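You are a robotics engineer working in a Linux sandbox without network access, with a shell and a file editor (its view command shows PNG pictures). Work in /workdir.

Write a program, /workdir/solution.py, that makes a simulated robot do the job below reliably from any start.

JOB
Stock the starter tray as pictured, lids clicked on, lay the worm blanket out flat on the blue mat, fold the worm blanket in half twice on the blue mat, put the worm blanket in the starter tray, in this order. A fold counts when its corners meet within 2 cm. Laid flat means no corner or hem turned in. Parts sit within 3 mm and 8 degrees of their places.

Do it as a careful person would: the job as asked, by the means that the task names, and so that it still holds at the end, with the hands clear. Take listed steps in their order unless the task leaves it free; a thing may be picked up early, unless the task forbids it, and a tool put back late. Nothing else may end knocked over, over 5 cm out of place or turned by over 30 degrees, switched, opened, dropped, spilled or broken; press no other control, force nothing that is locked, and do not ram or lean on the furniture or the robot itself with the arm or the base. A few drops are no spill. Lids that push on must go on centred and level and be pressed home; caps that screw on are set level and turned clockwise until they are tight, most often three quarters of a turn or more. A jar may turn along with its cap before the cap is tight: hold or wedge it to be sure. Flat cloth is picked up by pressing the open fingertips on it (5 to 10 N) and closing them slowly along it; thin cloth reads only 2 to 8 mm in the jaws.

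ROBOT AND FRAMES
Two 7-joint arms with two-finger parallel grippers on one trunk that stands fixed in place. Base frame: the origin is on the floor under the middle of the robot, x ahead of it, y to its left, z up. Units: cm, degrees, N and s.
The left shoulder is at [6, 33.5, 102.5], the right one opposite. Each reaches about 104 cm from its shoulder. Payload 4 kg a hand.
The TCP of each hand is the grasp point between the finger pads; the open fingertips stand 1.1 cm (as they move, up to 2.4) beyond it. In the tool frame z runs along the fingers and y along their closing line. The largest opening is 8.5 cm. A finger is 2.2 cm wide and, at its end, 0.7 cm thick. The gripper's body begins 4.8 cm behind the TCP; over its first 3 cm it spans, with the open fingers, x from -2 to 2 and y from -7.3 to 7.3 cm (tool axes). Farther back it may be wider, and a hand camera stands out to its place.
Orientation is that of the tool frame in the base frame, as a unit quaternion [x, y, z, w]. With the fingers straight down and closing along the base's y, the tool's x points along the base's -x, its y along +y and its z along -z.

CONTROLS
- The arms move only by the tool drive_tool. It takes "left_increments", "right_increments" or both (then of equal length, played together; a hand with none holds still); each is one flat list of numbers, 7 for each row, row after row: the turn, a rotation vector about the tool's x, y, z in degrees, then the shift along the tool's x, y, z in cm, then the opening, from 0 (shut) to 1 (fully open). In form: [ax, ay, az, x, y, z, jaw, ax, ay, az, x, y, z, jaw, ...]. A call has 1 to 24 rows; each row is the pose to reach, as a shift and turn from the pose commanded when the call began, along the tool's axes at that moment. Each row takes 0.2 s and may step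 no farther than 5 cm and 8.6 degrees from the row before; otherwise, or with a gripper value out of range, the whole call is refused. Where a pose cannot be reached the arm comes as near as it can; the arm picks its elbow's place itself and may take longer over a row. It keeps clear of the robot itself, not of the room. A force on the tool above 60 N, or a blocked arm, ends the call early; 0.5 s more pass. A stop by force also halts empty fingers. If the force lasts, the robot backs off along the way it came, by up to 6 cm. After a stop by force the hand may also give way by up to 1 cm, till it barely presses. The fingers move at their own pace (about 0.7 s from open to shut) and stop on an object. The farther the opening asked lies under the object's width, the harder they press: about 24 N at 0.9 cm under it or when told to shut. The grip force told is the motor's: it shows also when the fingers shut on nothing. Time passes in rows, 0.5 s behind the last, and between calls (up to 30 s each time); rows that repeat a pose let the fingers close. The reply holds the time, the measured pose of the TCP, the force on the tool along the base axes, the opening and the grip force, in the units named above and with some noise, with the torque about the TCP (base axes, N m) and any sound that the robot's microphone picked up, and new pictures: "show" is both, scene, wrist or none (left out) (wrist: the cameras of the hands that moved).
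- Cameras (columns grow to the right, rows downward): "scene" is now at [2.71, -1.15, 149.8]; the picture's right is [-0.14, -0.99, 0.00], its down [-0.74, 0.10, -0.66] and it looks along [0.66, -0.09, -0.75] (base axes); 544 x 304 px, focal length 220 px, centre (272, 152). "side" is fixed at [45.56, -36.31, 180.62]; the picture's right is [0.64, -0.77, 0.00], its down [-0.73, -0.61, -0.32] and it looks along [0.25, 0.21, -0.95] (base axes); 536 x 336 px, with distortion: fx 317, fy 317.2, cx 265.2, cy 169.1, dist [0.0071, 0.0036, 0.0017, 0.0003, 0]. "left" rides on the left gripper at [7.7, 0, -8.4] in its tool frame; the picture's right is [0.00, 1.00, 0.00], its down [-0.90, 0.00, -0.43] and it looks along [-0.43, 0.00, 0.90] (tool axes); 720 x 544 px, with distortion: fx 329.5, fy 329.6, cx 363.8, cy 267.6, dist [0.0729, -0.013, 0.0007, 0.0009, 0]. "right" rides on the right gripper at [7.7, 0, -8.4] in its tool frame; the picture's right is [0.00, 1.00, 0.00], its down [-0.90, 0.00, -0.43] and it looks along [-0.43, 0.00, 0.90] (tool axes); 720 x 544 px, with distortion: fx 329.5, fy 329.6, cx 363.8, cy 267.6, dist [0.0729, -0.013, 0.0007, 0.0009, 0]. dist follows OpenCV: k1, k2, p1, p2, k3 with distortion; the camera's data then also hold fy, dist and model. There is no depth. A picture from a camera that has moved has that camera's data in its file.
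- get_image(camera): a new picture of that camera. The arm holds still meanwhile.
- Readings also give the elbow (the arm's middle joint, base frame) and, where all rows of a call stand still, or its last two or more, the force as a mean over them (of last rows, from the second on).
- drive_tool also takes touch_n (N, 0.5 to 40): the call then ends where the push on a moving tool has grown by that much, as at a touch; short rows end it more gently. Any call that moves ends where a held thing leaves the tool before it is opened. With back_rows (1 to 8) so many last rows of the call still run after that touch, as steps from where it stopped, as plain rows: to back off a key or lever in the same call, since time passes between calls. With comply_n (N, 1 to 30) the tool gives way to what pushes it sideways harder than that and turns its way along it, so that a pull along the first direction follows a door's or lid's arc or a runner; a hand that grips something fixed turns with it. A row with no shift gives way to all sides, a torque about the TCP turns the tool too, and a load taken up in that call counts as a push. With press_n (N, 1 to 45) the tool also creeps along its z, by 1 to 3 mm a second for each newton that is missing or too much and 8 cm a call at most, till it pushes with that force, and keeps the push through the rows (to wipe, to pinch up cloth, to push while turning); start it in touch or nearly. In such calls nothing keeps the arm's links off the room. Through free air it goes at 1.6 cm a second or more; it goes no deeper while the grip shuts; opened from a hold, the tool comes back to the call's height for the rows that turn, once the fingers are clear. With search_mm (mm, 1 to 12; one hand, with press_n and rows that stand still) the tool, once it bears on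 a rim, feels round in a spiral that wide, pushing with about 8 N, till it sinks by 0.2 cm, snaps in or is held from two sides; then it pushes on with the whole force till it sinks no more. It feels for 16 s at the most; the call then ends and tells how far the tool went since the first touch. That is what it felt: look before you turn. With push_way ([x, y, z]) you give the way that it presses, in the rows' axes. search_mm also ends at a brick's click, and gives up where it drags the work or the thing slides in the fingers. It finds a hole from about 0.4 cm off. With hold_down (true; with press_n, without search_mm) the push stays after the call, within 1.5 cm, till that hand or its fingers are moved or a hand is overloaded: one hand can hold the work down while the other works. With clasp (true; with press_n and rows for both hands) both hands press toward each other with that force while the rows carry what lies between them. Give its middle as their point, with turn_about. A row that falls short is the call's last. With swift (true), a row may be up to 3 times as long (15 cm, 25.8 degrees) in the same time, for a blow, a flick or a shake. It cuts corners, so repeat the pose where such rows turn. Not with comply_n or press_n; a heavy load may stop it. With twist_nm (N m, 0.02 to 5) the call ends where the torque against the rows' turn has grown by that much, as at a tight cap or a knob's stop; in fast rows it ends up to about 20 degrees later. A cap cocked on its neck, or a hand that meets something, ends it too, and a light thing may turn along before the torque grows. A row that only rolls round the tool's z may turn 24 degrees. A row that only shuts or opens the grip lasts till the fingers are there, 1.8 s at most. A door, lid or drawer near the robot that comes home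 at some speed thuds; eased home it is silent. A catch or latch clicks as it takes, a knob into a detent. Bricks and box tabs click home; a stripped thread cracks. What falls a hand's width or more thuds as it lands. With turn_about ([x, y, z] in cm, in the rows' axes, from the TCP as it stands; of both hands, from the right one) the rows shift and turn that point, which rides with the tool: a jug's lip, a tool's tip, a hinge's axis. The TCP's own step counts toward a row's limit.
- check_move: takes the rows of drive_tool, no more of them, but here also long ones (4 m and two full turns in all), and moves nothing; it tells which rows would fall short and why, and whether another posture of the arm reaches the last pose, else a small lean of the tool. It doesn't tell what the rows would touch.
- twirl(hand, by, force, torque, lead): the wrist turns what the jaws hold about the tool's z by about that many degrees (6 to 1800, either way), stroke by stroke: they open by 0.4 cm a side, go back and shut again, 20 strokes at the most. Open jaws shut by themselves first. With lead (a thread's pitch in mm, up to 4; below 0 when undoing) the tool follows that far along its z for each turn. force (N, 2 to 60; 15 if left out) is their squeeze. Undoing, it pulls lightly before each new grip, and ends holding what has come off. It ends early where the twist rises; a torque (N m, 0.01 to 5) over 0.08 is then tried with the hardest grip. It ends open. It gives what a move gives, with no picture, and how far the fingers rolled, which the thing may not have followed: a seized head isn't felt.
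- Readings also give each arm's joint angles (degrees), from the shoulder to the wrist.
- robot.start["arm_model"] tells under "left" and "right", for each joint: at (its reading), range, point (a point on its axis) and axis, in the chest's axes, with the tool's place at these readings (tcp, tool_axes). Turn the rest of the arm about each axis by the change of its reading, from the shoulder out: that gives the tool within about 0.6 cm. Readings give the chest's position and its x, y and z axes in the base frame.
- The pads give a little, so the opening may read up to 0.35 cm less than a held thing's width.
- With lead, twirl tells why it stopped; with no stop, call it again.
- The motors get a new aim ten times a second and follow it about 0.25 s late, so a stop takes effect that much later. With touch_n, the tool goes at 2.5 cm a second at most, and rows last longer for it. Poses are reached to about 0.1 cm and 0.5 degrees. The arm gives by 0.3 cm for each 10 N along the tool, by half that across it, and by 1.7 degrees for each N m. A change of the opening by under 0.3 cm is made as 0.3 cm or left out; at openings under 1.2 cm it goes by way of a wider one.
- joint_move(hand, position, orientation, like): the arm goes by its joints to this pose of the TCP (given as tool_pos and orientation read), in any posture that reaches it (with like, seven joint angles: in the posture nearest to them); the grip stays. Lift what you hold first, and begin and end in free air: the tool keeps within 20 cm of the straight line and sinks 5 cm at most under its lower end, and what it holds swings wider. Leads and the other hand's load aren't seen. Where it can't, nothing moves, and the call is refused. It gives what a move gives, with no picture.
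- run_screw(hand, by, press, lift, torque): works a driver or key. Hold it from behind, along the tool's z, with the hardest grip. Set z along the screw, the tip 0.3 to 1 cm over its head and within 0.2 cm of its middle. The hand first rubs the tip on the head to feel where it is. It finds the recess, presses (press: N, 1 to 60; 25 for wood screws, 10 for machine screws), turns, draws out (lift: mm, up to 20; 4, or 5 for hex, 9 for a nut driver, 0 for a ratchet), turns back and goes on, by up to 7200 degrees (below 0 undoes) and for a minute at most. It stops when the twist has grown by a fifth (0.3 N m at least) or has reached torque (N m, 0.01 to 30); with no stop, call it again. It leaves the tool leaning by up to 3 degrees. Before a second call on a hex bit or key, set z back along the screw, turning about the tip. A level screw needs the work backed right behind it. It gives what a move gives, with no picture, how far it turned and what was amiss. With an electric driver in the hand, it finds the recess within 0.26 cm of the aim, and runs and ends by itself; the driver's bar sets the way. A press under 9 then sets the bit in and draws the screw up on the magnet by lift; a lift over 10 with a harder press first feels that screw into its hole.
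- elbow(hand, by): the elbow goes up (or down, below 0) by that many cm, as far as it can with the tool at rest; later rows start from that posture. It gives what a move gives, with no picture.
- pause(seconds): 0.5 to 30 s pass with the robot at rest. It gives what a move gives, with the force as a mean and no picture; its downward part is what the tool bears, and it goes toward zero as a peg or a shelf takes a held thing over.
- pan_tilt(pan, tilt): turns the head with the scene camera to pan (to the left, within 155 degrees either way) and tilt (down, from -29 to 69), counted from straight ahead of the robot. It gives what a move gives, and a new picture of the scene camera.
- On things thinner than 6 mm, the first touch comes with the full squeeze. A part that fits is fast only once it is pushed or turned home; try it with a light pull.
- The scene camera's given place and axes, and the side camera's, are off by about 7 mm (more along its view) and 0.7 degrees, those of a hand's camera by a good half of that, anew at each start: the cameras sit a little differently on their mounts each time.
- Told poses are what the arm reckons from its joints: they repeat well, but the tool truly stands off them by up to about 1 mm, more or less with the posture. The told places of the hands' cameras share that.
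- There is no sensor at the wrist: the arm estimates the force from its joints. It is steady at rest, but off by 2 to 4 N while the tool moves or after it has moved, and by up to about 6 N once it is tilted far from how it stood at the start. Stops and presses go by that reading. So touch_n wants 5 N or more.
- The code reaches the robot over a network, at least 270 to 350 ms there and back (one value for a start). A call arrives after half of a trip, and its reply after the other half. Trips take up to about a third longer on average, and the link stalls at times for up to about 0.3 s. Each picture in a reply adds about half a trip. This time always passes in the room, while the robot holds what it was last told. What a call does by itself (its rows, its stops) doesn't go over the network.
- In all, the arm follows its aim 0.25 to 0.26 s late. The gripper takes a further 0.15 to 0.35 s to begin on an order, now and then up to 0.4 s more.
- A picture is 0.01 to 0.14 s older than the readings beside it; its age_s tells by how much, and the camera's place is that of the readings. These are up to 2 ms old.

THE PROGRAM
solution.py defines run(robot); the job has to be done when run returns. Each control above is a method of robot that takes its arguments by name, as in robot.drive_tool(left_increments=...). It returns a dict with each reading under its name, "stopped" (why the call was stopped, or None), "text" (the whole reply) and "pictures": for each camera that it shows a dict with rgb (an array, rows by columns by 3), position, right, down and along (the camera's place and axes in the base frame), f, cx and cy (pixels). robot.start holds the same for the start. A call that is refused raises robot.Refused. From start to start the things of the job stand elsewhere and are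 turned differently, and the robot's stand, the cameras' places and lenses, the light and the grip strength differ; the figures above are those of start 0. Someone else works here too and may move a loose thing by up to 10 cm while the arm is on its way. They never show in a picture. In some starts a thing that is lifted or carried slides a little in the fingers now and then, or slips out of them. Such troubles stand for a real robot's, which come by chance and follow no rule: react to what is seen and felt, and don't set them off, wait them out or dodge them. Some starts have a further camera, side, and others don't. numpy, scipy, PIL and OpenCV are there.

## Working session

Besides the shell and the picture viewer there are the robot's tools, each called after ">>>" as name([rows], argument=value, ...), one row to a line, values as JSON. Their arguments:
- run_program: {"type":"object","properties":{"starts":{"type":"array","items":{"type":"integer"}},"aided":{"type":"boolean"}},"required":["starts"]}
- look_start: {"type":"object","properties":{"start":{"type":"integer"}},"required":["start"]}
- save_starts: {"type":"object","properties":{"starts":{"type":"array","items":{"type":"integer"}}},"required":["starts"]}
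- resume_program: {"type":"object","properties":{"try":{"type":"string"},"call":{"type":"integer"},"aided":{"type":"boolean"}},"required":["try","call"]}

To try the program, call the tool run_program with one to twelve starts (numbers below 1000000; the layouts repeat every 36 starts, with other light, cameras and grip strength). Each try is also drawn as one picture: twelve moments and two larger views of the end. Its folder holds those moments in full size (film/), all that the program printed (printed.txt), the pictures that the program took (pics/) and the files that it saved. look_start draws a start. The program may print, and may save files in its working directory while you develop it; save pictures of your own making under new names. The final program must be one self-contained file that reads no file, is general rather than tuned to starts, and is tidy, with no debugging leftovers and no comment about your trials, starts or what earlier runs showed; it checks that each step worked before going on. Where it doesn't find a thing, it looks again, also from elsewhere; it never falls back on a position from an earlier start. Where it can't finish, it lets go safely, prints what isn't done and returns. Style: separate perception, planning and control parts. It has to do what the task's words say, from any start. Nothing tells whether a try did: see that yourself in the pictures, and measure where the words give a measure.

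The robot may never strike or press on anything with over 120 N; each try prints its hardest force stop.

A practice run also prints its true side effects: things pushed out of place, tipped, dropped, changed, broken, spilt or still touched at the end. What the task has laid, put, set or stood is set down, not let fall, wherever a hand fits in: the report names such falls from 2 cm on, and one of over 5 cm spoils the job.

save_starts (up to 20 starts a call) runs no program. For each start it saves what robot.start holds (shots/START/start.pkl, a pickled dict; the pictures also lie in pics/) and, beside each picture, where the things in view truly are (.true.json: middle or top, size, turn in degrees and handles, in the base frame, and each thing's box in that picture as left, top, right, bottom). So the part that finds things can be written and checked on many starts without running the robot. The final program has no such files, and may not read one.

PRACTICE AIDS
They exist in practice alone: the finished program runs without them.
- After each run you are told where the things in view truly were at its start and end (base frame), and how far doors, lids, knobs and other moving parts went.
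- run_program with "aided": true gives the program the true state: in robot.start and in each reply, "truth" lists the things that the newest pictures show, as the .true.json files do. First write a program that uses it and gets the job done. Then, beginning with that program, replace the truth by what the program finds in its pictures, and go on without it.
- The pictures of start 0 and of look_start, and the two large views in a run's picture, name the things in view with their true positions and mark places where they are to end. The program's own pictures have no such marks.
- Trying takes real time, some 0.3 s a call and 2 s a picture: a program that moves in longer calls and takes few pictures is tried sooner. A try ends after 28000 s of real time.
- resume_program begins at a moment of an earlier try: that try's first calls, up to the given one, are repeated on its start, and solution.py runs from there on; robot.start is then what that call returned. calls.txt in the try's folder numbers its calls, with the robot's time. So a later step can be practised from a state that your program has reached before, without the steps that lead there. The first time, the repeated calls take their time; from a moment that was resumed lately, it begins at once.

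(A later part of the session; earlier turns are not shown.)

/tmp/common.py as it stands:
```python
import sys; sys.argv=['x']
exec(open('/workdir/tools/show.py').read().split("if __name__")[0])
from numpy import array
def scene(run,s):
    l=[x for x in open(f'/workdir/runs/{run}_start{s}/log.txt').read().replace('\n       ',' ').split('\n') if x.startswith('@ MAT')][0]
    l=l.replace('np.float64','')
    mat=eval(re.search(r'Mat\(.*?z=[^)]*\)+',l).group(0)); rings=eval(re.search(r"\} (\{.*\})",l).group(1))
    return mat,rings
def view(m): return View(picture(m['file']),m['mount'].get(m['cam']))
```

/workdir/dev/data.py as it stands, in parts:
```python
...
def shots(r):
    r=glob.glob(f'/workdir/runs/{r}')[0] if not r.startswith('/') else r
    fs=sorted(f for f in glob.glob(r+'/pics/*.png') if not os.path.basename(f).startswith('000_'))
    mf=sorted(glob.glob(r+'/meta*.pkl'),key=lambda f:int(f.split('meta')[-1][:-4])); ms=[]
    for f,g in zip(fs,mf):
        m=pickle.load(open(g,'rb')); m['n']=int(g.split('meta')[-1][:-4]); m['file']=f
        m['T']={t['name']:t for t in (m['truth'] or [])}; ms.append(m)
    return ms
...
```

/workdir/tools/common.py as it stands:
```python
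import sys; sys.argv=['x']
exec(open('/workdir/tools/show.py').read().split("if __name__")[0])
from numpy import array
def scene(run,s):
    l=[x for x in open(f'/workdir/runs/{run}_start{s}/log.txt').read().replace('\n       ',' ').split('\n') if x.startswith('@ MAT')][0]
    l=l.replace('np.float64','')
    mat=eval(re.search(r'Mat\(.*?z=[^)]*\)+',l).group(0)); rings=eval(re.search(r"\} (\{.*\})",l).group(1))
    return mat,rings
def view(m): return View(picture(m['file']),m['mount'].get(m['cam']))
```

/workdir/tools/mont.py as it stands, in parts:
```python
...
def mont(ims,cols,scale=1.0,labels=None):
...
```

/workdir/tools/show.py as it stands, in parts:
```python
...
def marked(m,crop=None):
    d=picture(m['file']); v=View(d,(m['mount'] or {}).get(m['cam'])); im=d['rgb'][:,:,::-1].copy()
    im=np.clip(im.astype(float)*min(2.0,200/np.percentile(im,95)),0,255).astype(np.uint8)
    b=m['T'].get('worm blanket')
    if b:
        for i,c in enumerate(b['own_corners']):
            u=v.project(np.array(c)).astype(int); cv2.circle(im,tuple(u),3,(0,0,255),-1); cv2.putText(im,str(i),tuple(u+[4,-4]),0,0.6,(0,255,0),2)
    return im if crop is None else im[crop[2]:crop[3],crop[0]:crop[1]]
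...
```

```bash
cd /workdir; cat src/10_camera.py src/20_parts.py src/40_plan.py
```

```text
# ======================================================================== perception: pictures

# Hue window and least saturation of each paint, in a picture balanced on the white table.
PAINTS = {"red": (-18, 16, 0.40), "yellow": (39, 70, 0.48), "green": (95, 170, 0.25),
          "blue": (195, 235, 0.25), "brown": (5, 36, 0.38)}


class View:
    """One picture with the camera that took it."""

    def __init__(self, picture, mount=None, cast=None):
        self.raw = np.asarray(picture["rgb"], np.float32)
        self.told_place = np.array(picture["position"], float)
        self.told_axes = np.array([picture[k] for k in ("right", "down", "along")], float).T
        self.focal = np.array([picture["f"], picture.get("fy", picture["f"])])
        self.centre = np.array([picture["cx"], picture["cy"]])
        self.lens = np.array(picture.get("dist", np.zeros(5)), float)
        self.remount(np.zeros(6) if mount is None else mount)
        unclipped = self.raw[self.raw.max(axis=2) < 252]
        least = unclipped.min(axis=1)
        low, high = np.percentile(least, [94, 99])
        white = np.median(unclipped[(least >= low) & (least <= high)], axis=0)
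        self.cast = white / white.mean() if cast is None else cast
        self.rgb = cv2.GaussianBlur(self.raw / (self.cast * white.mean()).astype(np.float32), (0, 0), 0.7)
        self.hsv = cv2.cvtColor(self.rgb, cv2.COLOR_RGB2HSV)
        self.grey = np.log(self.rgb.mean(axis=-1) + 0.01)
        self._paints = {}

    def remount(self, mount):
        """Apply the camera's true seat: a shift (cm) and a turn (degrees) in its own axes."""
        self.place = self.told_place + self.told_axes @ mount[:3]
        self.axes = self.told_axes @ Rotation.from_rotvec(np.radians(mount[3:])).as_matrix()

    def project(self, points):
        q = (np.asarray(points, float) - self.place) @ self.axes
        depth = np.maximum(q[..., 2], 0.1)
        x, y = q[..., 0] / depth, q[..., 1] / depth
        r = np.minimum(x * x + y * y, 3)
        k1, k2, p1, p2, k3 = self.lens
        gain = 1 + r * (k1 + r * (k2 + r * k3))
        bent = np.stack([x * gain + 2 * p1 * x * y + p2 * (r + 2 * x * x),
                         y * gain + p1 * (r + 2 * y * y) + 2 * p2 * x * y], axis=-1)
        return bent * self.focal + self.centre

    def sample(self, image, uv):
        """The image at the pixel places uv; zero outside the picture."""
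        at = [uv[..., 1], uv[..., 0]]
        if image.ndim == 2:
            return map_coordinates(image, at, order=1)
        return np.stack([map_coordinates(image[..., k], at, order=1) for k in range(3)], axis=-1)

    def shows(self, uv, margin=3):
        size = np.array(self.raw.shape[1::-1])
        return ((uv >= margin) & (uv < size - margin)).all(axis=-1)

    def paint(self, name):
        """How much each pixel looks like that paint, from 0 to 1."""
        if name not in self._paints:
            hue, saturation, value = np.moveaxis(self.hsv, -1, 0)
            if name == "white":
                like = ramp(saturation, 0.36, 0.22)
            else:
                low, high, least = PAINTS[name]
                off = np.abs(wrap(hue - (low + high) / 2)) - (high - low) / 2
                like = ramp(off, 3, -3) * ramp(saturation, least - 0.06, least + 0.06) * ramp(value, 0.06, 0.12)
            self._paints[name] = like.astype(np.float32)
        return self._paints[name]

    def contrast(self, uv, normal, reach=1.2):
        """Colour difference across the pixel places uv, along their normals."""
        a, b = (np.sqrt(self.sample(self.rgb, uv + s * reach * normal) + 0.02) for s in (1, -1))
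        return dist(a, b) * self.shows(uv)

    def edges(self, uv, normal, span):
        """The sharpest colour step within span pixels of each place; also its strength."""
        steps = np.arange(-span, span + 0.01, 0.2)
        line = uv[:, None] + normal[:, None] * steps[:, None]
        a, b = (self.sample(self.rgb, line + s * 0.7 * normal[:, None]) for s in (1, -1))
        slope = dist(a, b)
        peak = np.zeros_like(slope, bool)
        peak[:, 1:-1] = (slope[:, 1:-1] >= slope[:, :-2]) & (slope[:, 1:-1] > slope[:, 2:])
        merit = slope * peak * np.exp(-0.5 * (steps / (0.6 * span)) ** 2)
        best = merit.argmax(axis=1)
        rows = np.arange(len(uv))
        return line[rows, best], (slope * peak)[rows, best] * self.shows(uv, span + 2)

# ======================================================================== perception: round parts

ANGLES = np.linspace(0, 2 * np.pi, 48, endpoint=False)
CIRCLE = np.stack([np.cos(ANGLES), np.sin(ANGLES), 0 * ANGLES], axis=-1)
TANGENT = np.cross(UP, CIRCLE)


@dataclass(frozen=True)
class Shape:
    """A round thing. Radii and heights count from the middle of its foot."""
    name: str
    radius: float
    height: float
    faces: tuple    # (r0, z0, r1, z1, paint) going up the outside; paint None is the thing's own colour
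    rims: tuple     # (r, z) of edges that show from above, unless a higher one hides them
    bands: tuple    # (r, z) of edges that show on the side facing the camera


RING = Shape("ring", 2.26, 1.35, ((2.2, 1.35, 1.94, 1.35, None),), ((2.26, 1.35), (1.88, 1.35)), ())
JAR = Shape("jar", 1.8, 5.5,
            ((1.8, 0.3, 1.8, 1.4, "white"), (1.8, 1.85, 1.8, 3.5, None), (1.8, 3.9, 1.8, 4.5, "white"),
             (1.55, 4.7, 1.55, 5.4, "white"), (1.4, 5.5, 0.3, 5.5, "white")),
            ((1.42, 5.47), (1.78, 4.52)), ((1.8, 1.68), (1.8, 3.68)))
BOTTLE = Shape("bottle", 1.8, 8.5,
               ((1.8, 1.9, 1.8, 3.6, None), (1.8, 4.1, 1.8, 5.9, "brown"), (1.7, 6.2, 1.0, 7.2, "brown")),
               ((0.75, 8.5), (1.8, 6.0)), ((1.81, 1.75), (1.81, 3.85)))
LID = Shape("lid", 1.95, 1.4, ((1.95, 0.3, 1.95, 1.3, None), (1.8, 1.35, 0.3, 1.35, None)),
            ((1.92, 1.33),), ((1.95, 0.05),))
CAP = Shape("cap", 1.25, 1.6, ((1.25, 0.3, 1.25, 1.5, None), (1.1, 1.55, 0.2, 1.55, None)),
            ((1.22, 1.52),), ((1.25, 0.05),))

# Each ring takes the container of its own colour, and that takes its matching lid.
KIT = {"green": (JAR, LID), "blue": (JAR, LID), "red": (JAR, LID), "yellow": (BOTTLE, CAP)}
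LID_DEPTH = 0.9         # by which a lid that is home overlaps its container
TRAY_FLOOR = 0.35       # above the table
TRAY_WALL = 3.0
RING_PITCH = 5.1


def outline(view, shape, feet, axes=np.eye(3), every=1):
    """Edge points of a shape standing at each of feet, their picture normals, and which of them show."""
    feet = np.asarray(feet, float)[..., None, :]
    spokes, tangents = CIRCLE[::every] @ axes.T, TANGENT[::every] @ axes.T
    points, normals, shown = [], [], []
    for r, z in shape.rims + shape.bands:
        p = feet + r * spokes + z * axes[:, 2]
        step = view.project(p + 0.05 * tangents) - view.project(p)
        sight = unit(view.place - p)
        clear = ((sight * spokes).sum(axis=-1) > 0.12) | ((r, z) in shape.rims)
        for wide, high in shape.rims:
            if high > z:
                passing = p + sight * ((high - z) / (sight @ axes[:, 2]))[..., None]
                clear &= dist(passing, feet + high * axes[:, 2]) > wide + 0.08
        points.append(p)
        normals.append(unit(step[..., ::-1] * [1, -1]))
        shown.append(clear)
    return np.concatenate(points, -2), np.concatenate(normals, -2), np.concatenate(shown, -1)


def edge_score(view, shape, feet, axes=np.eye(3), every=1):
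    """How well the picture's edges follow the shape's, from 0 to 1."""
    points, normals, shown = outline(view, shape, feet, axes, every)
    contrast = view.contrast(view.project(points), normals)
    return (contrast / (contrast + 0.06) * shown).sum(axis=-1) / shown.sum(axis=-1)


def paint_score(view, shape, colour, feet, axes=np.eye(3)):
    """How well the picture's colours agree with the shape's, from 0 to 1."""
    feet = np.asarray(feet, float)[..., None, :]
    spokes = CIRCLE[::3] @ axes.T
    sums = {}
    for r0, z0, r1, z1, paint in shape.faces:
        normal = unit((z1 - z0) * spokes + (r0 - r1) * axes[:, 2])
        for t in (0.15, 0.85):
            p = feet + (r0 + t * (r1 - r0)) * spokes + (z0 + t * (z1 - z0)) * axes[:, 2]
            weight = np.maximum((unit(view.place - p) * normal).sum(axis=-1), 0)
            like = view.sample(view.paint(paint or colour), view.project(p))
            hit, total = sums.get(paint, (0, 0))
            sums[paint] = hit + (like * weight).sum(axis=-1), total + weight.sum(axis=-1)
    return np.prod([hit / (total + 0.3) for hit, total in sums.values()], axis=0)


def match(view, shape, colour, feet, axes=np.eye(3)):
    return paint_score(view, shape, colour, feet, axes) * edge_score(view, shape, feet, axes, every=2)


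def box(centre, reach, step):
    """Grid points round centre; reach gives the half extent along each axis."""
    spans = [np.arange(-r, r + 1e-6, step) for r in reach]
    return np.asarray(centre, float) + np.array(list(product(*spans)))


def best_of(score, places):
    values = score(places)
    return places[values.argmax()], values.max()


def sweep(view, shape, colour, z, region):
    """Best match anywhere in region (x0, x1, y0, y1) for a shape with its foot at z: (foot, score)."""
    feet = xyz(grid(np.arange(*region[:2], 0.25), np.arange(*region[2:], 0.25)).reshape(-1, 2), z)
    r0, z0, r1, z1, _ = next(face for face in shape.faces if face[4] is None)
    toward = unit(xyz(view.place - feet, 0))
    probe = view.project(feet + (r0 + r1) / 2 * toward + (z0 + z1) / 2 * UP)
    feet = feet[view.sample(view.paint(colour), probe) > 0.4]
    if not len(feet):
        return None, 0.0
    values = np.concatenate([match(view, shape, colour, part) for part in np.array_split(feet, len(feet) // 3000 + 1)])
    return best_of(lambda p: match(view, shape, colour, p), box(feet[values.argmax()], (0.3, 0.3, 0), 0.1))


def edge_marks(view, shape, foot, axes=np.eye(3), span=2.2):
    """Picture edges near the shape's: (points from the foot in its axes, pixels found, normals, share found)."""
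    points, normals, shown = outline(view, shape, foot, axes)
    pixels, strength = view.edges(view.project(points[shown]), normals[shown], span)
    good = strength > 0.025
    return (points[shown][good] - foot) @ axes, pixels[good], normals[shown][good], good.mean()


def misfit(view, marks, foot, axes=np.eye(3)):
    points, pixels, normals, _ = marks
    return ((view.project(foot + points @ axes.T) - pixels) * normals).sum(axis=-1)


def pin_down(view, shape, guess, reach=1.0):
    """Exact foot of an upright shape near guess, at the same height, and the share of its edges seen."""
    foot, _ = best_of(lambda p: edge_score(view, shape, p, every=2), box(guess, (reach, reach, 0), 0.07))
    for span in (2.6, 2.0):
        marks = edge_marks(view, shape, foot, span=span)
        if marks[3] < 0.3:
            return foot, 0.0
        fit = least_squares(lambda p: misfit(view, marks, xyz(p, foot[2])), foot[:2], loss="soft_l1", f_scale=0.4)
        foot = xyz(fit.x, foot[2])
    return foot, marks[3] * np.mean(np.abs(fit.fun) < 1.0)


def sag(view, shape, foot):
    """The foot of a held part, which may have slid down between the fingers."""
    feet = foot + np.arange(-1.3, 0.25, 0.05)[:, None] * UP
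    return best_of(lambda p: edge_score(view, shape, p) - 0.02 * dist(p, foot), feet)[0]


def refit(old, seen):
    """All of old, moved as a whole onto the three or more of them that were seen again; None if they disagree."""
    for names in [tuple(seen)] * (len(seen) > 3) + list(combinations(seen, 3)):
        a, b = (np.array([places[name] for name in names]) for places in (old, seen))
        da, db = a - a.mean(axis=0), b - b.mean(axis=0)
        spin = turn(UP, np.degrees(np.arctan2(cross2(da, db).sum(), (da * db).sum())))
        if dist(da @ spin.T, db).max() < 0.4:
            return {name: b.mean(axis=0) + spin @ (place - a.mean(axis=0)) for name, place in old.items()}
    return None


def find_rings(view, z, region):
    """Feet of the four rings, by colour; None unless they stand in an even row."""
    rings = {}
    for colour in KIT:
        rings[colour], score = sweep(view, RING, colour, z, region)
        if score < 0.2:
            return None
    gaps = sorted(dist(a, b) for a, b in combinations(rings.values(), 2))
    return rings if np.allclose(gaps, RING_PITCH * np.array([1, 1, 1, 2, 2, 3]), rtol=0.1) else None


def tray_frame(rings):
    """Middle of the row of rings, the way along the row and the way from it into the big bay."""
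    feet = np.array(list(rings.values()))[:, :2]
    middle = feet.mean(axis=0)
    along = np.linalg.svd(feet - middle)[2][0]
    along = along * np.sign(along[0])
    return middle, along, square(along)


def tray_corners(rings):
    middle, along, inward = tray_frame(rings)
    return middle + np.array([(-10.75, -3.2), (10.75, -3.2), (10.75, 29.8), (-10.75, 29.8)]) @ [along, inward]


def seat_camera(views, rings):
    """From pictures of the empty rings taken from several sides: the camera's seat and the rings' feet."""
    start = np.array(list(rings.values()))
    seen = []
    for view, (i, colour) in product(views, enumerate(rings)):
        def score(p):
            return match(view, RING, colour, p)
        foot, _ = best_of(score, box(start[i], (1.8, 1.8, 0), 0.15))
        ray = unit(foot + RING.height * UP - view.place)
        foot, quality = best_of(score, np.concatenate([box(foot + k * ray, (0.12, 0.12, 0), 0.06)
                                                       for k in np.arange(-2, 2.1, 0.25)]))
        if quality > 0.35:
            seen.append((view, i, edge_marks(view, RING, foot)))
    if len({id(view) for view, _, _ in seen}) < 3:
        return None

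    def residuals(x):
        for view in views:
            view.remount(x[:6])
        feet = xyz(x[7:].reshape(-1, 2), x[6])
        return np.concatenate([misfit(view, marks, feet[i]) for view, i, marks in seen] + [2 * x[:6]])

    fit = least_squares(residuals, np.r_[np.zeros(6), start[0, 2], start[:, :2].ravel()], loss="soft_l1", f_scale=0.4)
    if np.median(np.abs(fit.fun)) > 0.45:
        return None
    return fit.x[:6], dict(zip(rings, xyz(fit.x[7:].reshape(-1, 2), fit.x[6])))

# ======================================================================== planning: the arms

SHOULDER = {"left": np.array([6, 33.5, 102.5]), "right": np.array([6, -33.5, 102.5])}
WRIST_BACK = 31.0       # from the TCP to the middle of the wrist
EASY_REACH = 70.0       # from the shoulder to the middle of the wrist
FULL_OPEN = 8.5
TIP = 2.4               # shut fingertips beyond the TCP
REST = {"left": (52, 32, 104), "right": (52, -22, 104)}
REST_JOINTS = [0, 15, 0, 95, 0, 55, 0]


def hand_axes(yaw, pitch):
    """Tool axes with the fingers down, leaning by pitch toward the heading yaw, the camera on that side."""
    return Rotation.from_euler("ZYX", [yaw, -pitch, 180], degrees=True).as_matrix()


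def tip_length(opening):
    """How far the fingertips stand beyond the TCP."""
    return np.interp(opening, [0, 2, 4, 5, 6, 7, 8.5], [2.4, 2.38, 2.2, 2.03, 1.82, 1.55, 1.1])


def radial(hand, p):
    return heading(np.asarray(p)[:2] - SHOULDER[hand][:2])


def stretch(hand, tcp, axes):
    return dist(tcp - WRIST_BACK * axes[:, 2], SHOULDER[hand])


def least_pitch(hand, tcp, yaw, at_least):
    """The most upright lean at this heading with which the hand reaches tcp easily."""
    for pitch in range(at_least, 61):
        if stretch(hand, tcp, hand_axes(yaw, pitch)) <= EASY_REACH:
            break
    return pitch


def clearance(tcp, axes, opening, obstacles):
    """Room between the fingers, with their linkage, and obstacles given as (foot, radius, height)."""
    sections = ((0, 0.7, 1.1), (1.5, 1.1, 1.1), (3, 1.5, 1.3), (4.5, 2.4, 1.4), (6, 3.2, 1.8), (7.5, 3.4, 2.0))
    hull = tcp + np.array([(x, side * y, tip_length(opening) - back)
                           for back, thick, half in sections for x in (-half, 0, half)
                           for y in (opening / 2, opening / 2 + thick) for side in (1, -1)]) @ axes.T
    return min(np.maximum(dist(hull[:, :2], p[:2]) - r, hull[:, 2] - p[2] - h).min() for p, r, h in obstacles)


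# ======================================================================== planning: the kit

@dataclass
class Grip:
    yaw: float
    pitch: float
    offset: np.ndarray      # TCP from the part's foot, for yaw 0
    opening: float

    @property
    def axes(self):
        return hand_axes(self.yaw, self.pitch)

    def tcp(self, foot):
        return foot + turn(UP, self.yaw) @ self.offset


def posts(rings, table):
    """The tray's walls as a row of thin obstacles."""
    corners = tray_corners(rings)
    return [(xyz(p, table), 0.2, TRAY_WALL)
            for a, b in zip(corners, np.roll(corners, 1, axis=0)) for p in np.linspace(a, b, 30)]


def seat_height(colour, level):
    """Height of a seated part's foot over its ring's; level 0 is the container, level 1 its lid."""
    return level * (KIT[colour][0].height - LID_DEPTH)


def plan_grip(shape, foot, ring, obstacles):
    """A grip that keeps clear of the obstacles and still reaches the ring with the part upright."""
    pitch = least_pitch("right", ring + 15 * UP, 0, 15)
    lowest = {JAR: 2.9, BOTTLE: 3.9}.get(shape, 0.3)
    tips = np.array([0.25, 0, lowest + 1.1 * np.sin(np.radians(pitch))])
    offset = tips - tip_length(2 * shape.radius) * hand_axes(0, pitch)[:, 2]
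    opening = 2 * shape.radius + 1.4

    def merit(grip):
        room = min(clearance(grip.tcp(foot), grip.axes, opening, obstacles), 1.2)
        too_far = max(stretch("right", grip.tcp(foot) + 8 * UP, grip.axes) - EASY_REACH, 0)
        return room - too_far - 0.003 * abs(grip.yaw - radial("right", foot))

    return max((Grip(yaw, pitch, offset, opening) for yaw in range(-90, 101, 5)), key=merit)


def carry_height(a, b, obstacles):
    """Height at which a foot carried from a to b passes over the obstacles."""
    path = np.linspace(a[:2], b[:2], 40)
    tops = [p[2] + h for p, r, h in obstacles if dist(path, p[:2]).min() < r + 4.0]
    return max(tops + [a[2], b[2]]) + 1.2
```

```bash
cd /workdir; cat src/60_stock.py; nproc; free -g
```

```text
# ======================================================================== the job: stocking the tray

TABLE_NEAR = 74.0                   # about; the true height is measured
WORK_AREA = (49, 92, -52, 30)       # x0, x1, y0, y1 of the table top within the right hand's reach


def attempt(step, tries, recover=lambda: None):
    """Run a step until it goes through without trouble."""
    for left in reversed(range(tries)):
        try:
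            return step()
        except Trouble as trouble:
            print("trouble:", trouble)
            recover()
            if not left:
                raise


class Stocker:
    """Puts the containers in their rings and the lids on them, with the right hand."""

    TRAY_VIEWS = (((66, -28, 104), 0, 20), ((66, -40, 100), 0, 25), ((66, -10, 104), 20, 25))
    CONTAINER_VIEWS = (((68, -28, 97), 0, 0), ((65, -38, 98), -30, 0), ((64, -8, 98), 30, 8),
                       ((46, -25, 100), 0, 28), ((50, -2, 100), 30, 30), ((62, -30, 104), 0, 40))
    LID_VIEWS = (((56, -28, 100), 0, 20), ((58, -6, 102), 20, 25), ((70, -30, 102), 0, 25)) + CONTAINER_VIEWS

    def __init__(self, arms):
        self.arms = arms
        self.table = TABLE_NEAR
        self.rings = {}
        self.filled = {colour: 0 for colour in KIT}     # parts in place at each ring
        self.tried = set()

    def view_from(self, tcp, yaw, pitch, jaw=None):
        self.arms.go("right", tcp, hand_axes(yaw, pitch), jaw)
        return self.arms.look("right")

    def find_tray(self):
        """Find the rings, and by them the table's height and the seat of the right camera."""
        for spot in self.TRAY_VIEWS:
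            views = [self.view_from(*spot, FULL_OPEN)]
            rings = find_rings(views[0], self.table + TRAY_FLOOR, WORK_AREA)
            if rings is None:
                continue
            middle = np.mean(list(rings.values()), axis=0)
            for shift, yaw, pitch in (((-2, 1, 15), 0, 20), ((-5, -4, 15), 55, 20), ((-5, 5, 15), -55, 25), ((-5, 3, 19), 0, 42)):
                views.append(self.view_from(middle + shift, yaw, pitch))
            seated = seat_camera(views, rings)
            if seated:
                self.arms.mount["right"], self.rings = seated
                self.table = self.rings["red"][2] - TRAY_FLOOR
                return
        raise Trouble("the tray's rings were not found")

    def follow_tray(self):
        """Find the tray again, by its rings and by what stands in them."""
        for spot in self.TRAY_VIEWS:
            view, seen = self.view_from(*spot, FULL_OPEN), {}
            for colour, ring in self.rings.items():
                level = self.filled[colour] - 1
                shape, up = (KIT[colour][level], seat_height(colour, level)) if level >= 0 else (RING, 0)
                foot, score = sweep(view, shape, colour, ring[2] + up, np.repeat(ring[:2], 2) + [-11, 11, -11, 11])
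                if score > 0.15:
                    seen[colour] = foot - up * UP
            rings = refit(self.rings, seen)
            if rings:
                self.rings = rings
                return
        raise Trouble("the tray was not found again")

    def seated_parts(self):
        return [(ring, 2.0, KIT[colour][0].height + 0.6) for colour, ring in self.rings.items() if self.filled[colour]]

    def find_parts(self, colour, level):
        """Foot of the wanted loose part, and the other loose parts of its kind as obstacles."""
        loose = [c for c in KIT if self.filled[c] == level]
        found = {}
        for count, spot in enumerate(self.LID_VIEWS if level else self.CONTAINER_VIEWS):
            view = self.view_from(*spot, FULL_OPEN)
            for c in loose:
                foot, score = sweep(view, KIT[c][level], c, self.table, WORK_AREA)
                if score > max((0.33, 0.5)[level], found.get(c, (None, 0))[1]):
                    found[c] = foot, score
            if colour in found and (len(found) == len(loose) or count >= 3):
                others = [(found[c][0], KIT[c][level].radius, KIT[c][level].height) for c in found if c != colour]
                return found[colour][0], others
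        raise Trouble(f"the {colour} {KIT[colour][level].name} was not found")

    def take(self, colour, level):
        """Grip the part. Returns the grip, the part's foot and the obstacles about it."""
        arms, shape = self.arms, KIT[colour][level]
        foot, others = self.find_parts(colour, level)
        obstacles = others + self.seated_parts() + posts(self.rings, self.table)
        grip = plan_grip(shape, foot, self.rings[colour], obstacles)
        hover = grip.tcp(foot) + max(shape.height - grip.offset[2] + 4.0, 4.0) * UP
        arms.move({"right": [(xyz(hover, self.table + 16), grip.axes, grip.opening), (hover, None, None)]})
        foot, seen = pin_down(arms.look("right"), shape, foot)
        if seen < 0.45:
            raise Trouble(f"the {colour} {shape.name} is no longer where it was seen")
        arms.go("right", xyz(grip.tcp(foot), hover[2]))
        if arms.go("right", grip.tcp(foot), step=0.5, touch_n=8):
            if arms.tcp("right")[2] > grip.tcp(foot)[2] + 0.5:
                raise Trouble("the fingers met something on their way down")
            arms.rise(["right"], 0.5)
        arms.go("right", jaw=2 * shape.radius - 1.1, hold=2)
        self.check_held(shape)
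        held, seen = pin_down(arms.look("right"), shape, foot, 0.4)
        return grip, held if seen > 0.35 else foot, obstacles

    def holds(self, shape):
        return abs(self.arms.width("right") - 2 * shape.radius + 0.1) < 0.4

    def check_held(self, shape):
        if not self.holds(shape):
            raise Trouble(f"the {shape.name} is not in the fingers")

    def sight_seat(self, view, colour, level):
        """Foot of the empty ring, or of the container in it; the tray may have shifted."""
        shape = (RING, KIT[colour][0])[level]
        guess = self.rings[colour]
        if not level:
            guess, score = best_of(lambda p: match(view, RING, colour, p), box(guess, (2, 2, 0), 0.15))
        foot, seen = pin_down(view, shape, guess, (0.2, 1.0)[level])
        if seen < 0.45 or (not level and score < 0.3):
            return None
        self.rings = {c: ring + foot - self.rings[colour] for c, ring in self.rings.items()}
        return foot

    def bring(self, colour, level):
        """Bring one part to its place and leave it there; failing that, set it back."""
        arms, shape = self.arms, KIT[colour][level]
        grip, foot, obstacles = self.take(colour, level)
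        in_hand = arms.axes("right").T @ (foot - arms.tcp("right"))
        upright = turn(UP, -grip.yaw) @ arms.axes("right")
        seat_up, rim_up = seat_height(colour, level), (RING.height, LID_DEPTH)[level]
        seat = self.rings[colour] + seat_up * UP
        high = carry_height(foot, seat + [-4, 0, 0], obstacles + [(seat, 2.0, rim_up + 1)])
        try:
            for _ in range(4):
                arms.rise(["right"], high - (arms.tcp("right") + arms.axes("right") @ in_hand)[2], step=2.5)
                arms.go("right", xyz(self.rings[colour] + [-4, 0, 0], high) - upright @ in_hand, upright, step=2.5)
                self.check_held(shape)
                view = arms.look("right")
                base = self.sight_seat(view, colour, level)
                held = sag(view, shape, arms.tcp("right") + arms.axes("right") @ in_hand)
                in_hand = arms.axes("right").T @ (held - arms.tcp("right"))
                if base is not None and self.seat_part(base + seat_up * UP - upright @ in_hand, rim_up, level):
                    return self.let_go(shape)
            raise Trouble(f"the {colour} {shape.name} would not go home")
        except Trouble:
            if self.holds(shape):
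                self.set_back(grip, foot, high, in_hand)
            raise

    def seat_part(self, home, rim_up, level):
        """Lower the held part till the TCP is at home; a lid is also pressed on. Tells whether it got there."""
        arms, snaps = self.arms, self.arms.snaps

        def short():
            return arms.tcp("right")[2] - home[2]

        arms.move({"right": [(xyz(home, arms.tcp("right")[2]), None, None), (home + (rim_up + 0.7) * UP, None, None)]},
                  step=2.5, hold=1)
        arms.go("right", home - 0.7 * UP, step=0.4, touch_n=7)
        if short() > 0.45:
            arms.press_down(["right"], 8, 4)
        if short() > 0.55:
            arms.press_down(["right"], 10, 3, search_mm=4)
        if level and short() < 0.7:
            arms.press_down(["right"], 24, 6)
            arms.press_down(["right"], 2, 6)
        return short() < 0.55 or arms.snaps > snaps

    def let_go(self, shape):
        self.arms.go("right", jaw=2 * shape.radius + 1.0, hold=2)
        self.arms.rise(["right"], 7, step=2)

    def set_back(self, grip, foot, high, in_hand):
        """Put the held part down where it came from."""
        arms = self.arms
        down = foot - grip.axes @ in_hand
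        over = down + (high - foot[2]) * UP
        arms.move({"right": [(xyz(arms.tcp("right"), over[2]), None, None), (over, grip.axes, None),
                             (down + 1.5 * UP, None, None)]}, step=2.5)
        arms.go("right", down - 0.3 * UP, step=0.4, touch_n=6)
        arms.go("right", jaw=grip.opening, hold=2)

    def seen_in_place(self, colour, level):
        """Look from the side whether the part stands at its place."""
        shape, place = KIT[colour][level], self.rings[colour] + seat_height(colour, level) * UP
        height = max(place[2] + shape.height + 5.5, self.table + 13)
        for shift, yaw in (((-4, 9), -20), ((-12, 3), 0)):
            view = self.view_from(xyz(place[:2] + shift, height), yaw, 25, FULL_OPEN)
            foot, seen = pin_down(view, shape, place)
            if seen > 0.4 and dist(foot, place) < 0.9 and paint_score(view, shape, colour, foot) > 0.25:
                self.rings[colour] = xyz(foot, self.rings[colour][2])
                return True
        return False

    def click_lid(self, colour):
        """Push a lid that lies on its container home with the shut fingertips."""
        arms, snaps = self.arms, self.arms.snaps
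        top = self.rings[colour] + (seat_height(colour, 1) + KIT[colour][1].height) * UP
        arms.move({"right": [toe_pose("right", top + up * UP, 0, 10, 0) for up in (7, 1.2)]}, step=2.5, hold=2)
        arms.press_down(["right"], 32, 12)
        arms.press_down(["right"], 4, 6)
        proud = arms.toe("right")[2] - top[2]
        arms.rise(["right"], 6)
        if arms.snaps == snaps and proud > 0.15:
            raise Trouble(f"the {colour} lid did not click on")

    def install(self, colour, level):
        snaps, tried = self.arms.snaps, (colour, level) in self.tried
        self.tried.add((colour, level))
        if tried:
            self.follow_tray()
        if not (tried and self.seen_in_place(colour, level)):
            self.bring(colour, level)
            if not self.seen_in_place(colour, level):
                raise Trouble(f"the {colour} {KIT[colour][level].name} is not seen in its place")
        if level and self.arms.snaps == snaps:
            self.click_lid(colour)
        self.filled[colour] = level + 1

    def back_off(self):
        """After trouble: open the fingers and lift the hand clear."""
        self.arms.go("right", jaw=max(self.arms.jaw["right"], self.arms.width("right") + 1.0), hold=2)
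        self.arms.go("right", xyz(self.arms.tcp("right"), max(self.arms.tcp("right")[2], self.table + 16)), step=3)

    def stock(self):
        attempt(self.find_tray, 2, self.back_off)
        for level in (0, 1):
            for colour in sorted(KIT, key=lambda c: -self.rings[c][0]):
                attempt(lambda: self.install(colour, level), 6, self.back_off)
2
               total        used        free      shared  buff/cache   available
Mem:               3           0           3           0           0           3
Swap:              0           0           0
```

```bash
cd /workdir; cat > /tmp/m2.py <<'E'
exec(open('/workdir/tools/common.py').read())
ims=[];lab=[]
for run,ss in (('030',(36,37,38,41,42,44,45,46)),('031',(48,49,58,59))):
  for s in ss:
    S=shots(f'{run}_start{s}')
    A=[m for m in S if 'take_both_hems' in m['who']]
    k=[i for i,m in enumerate(A) if m['who'].startswith('aim')][0]
    for m in A[k+1:k+3]:
        im=marked(m,(0,720,230,420)); ims.append(im); lab.append(f"s{s} #{m['n']}")
cv2.imwrite('v/a.png',mont(ims,2,1.0,lab)[:1140]); cv2.imwrite('v/b.png',mont(ims,2,1.0,lab)[1140:])
E
python /tmp/m2.py
```

```text
(no output)
```

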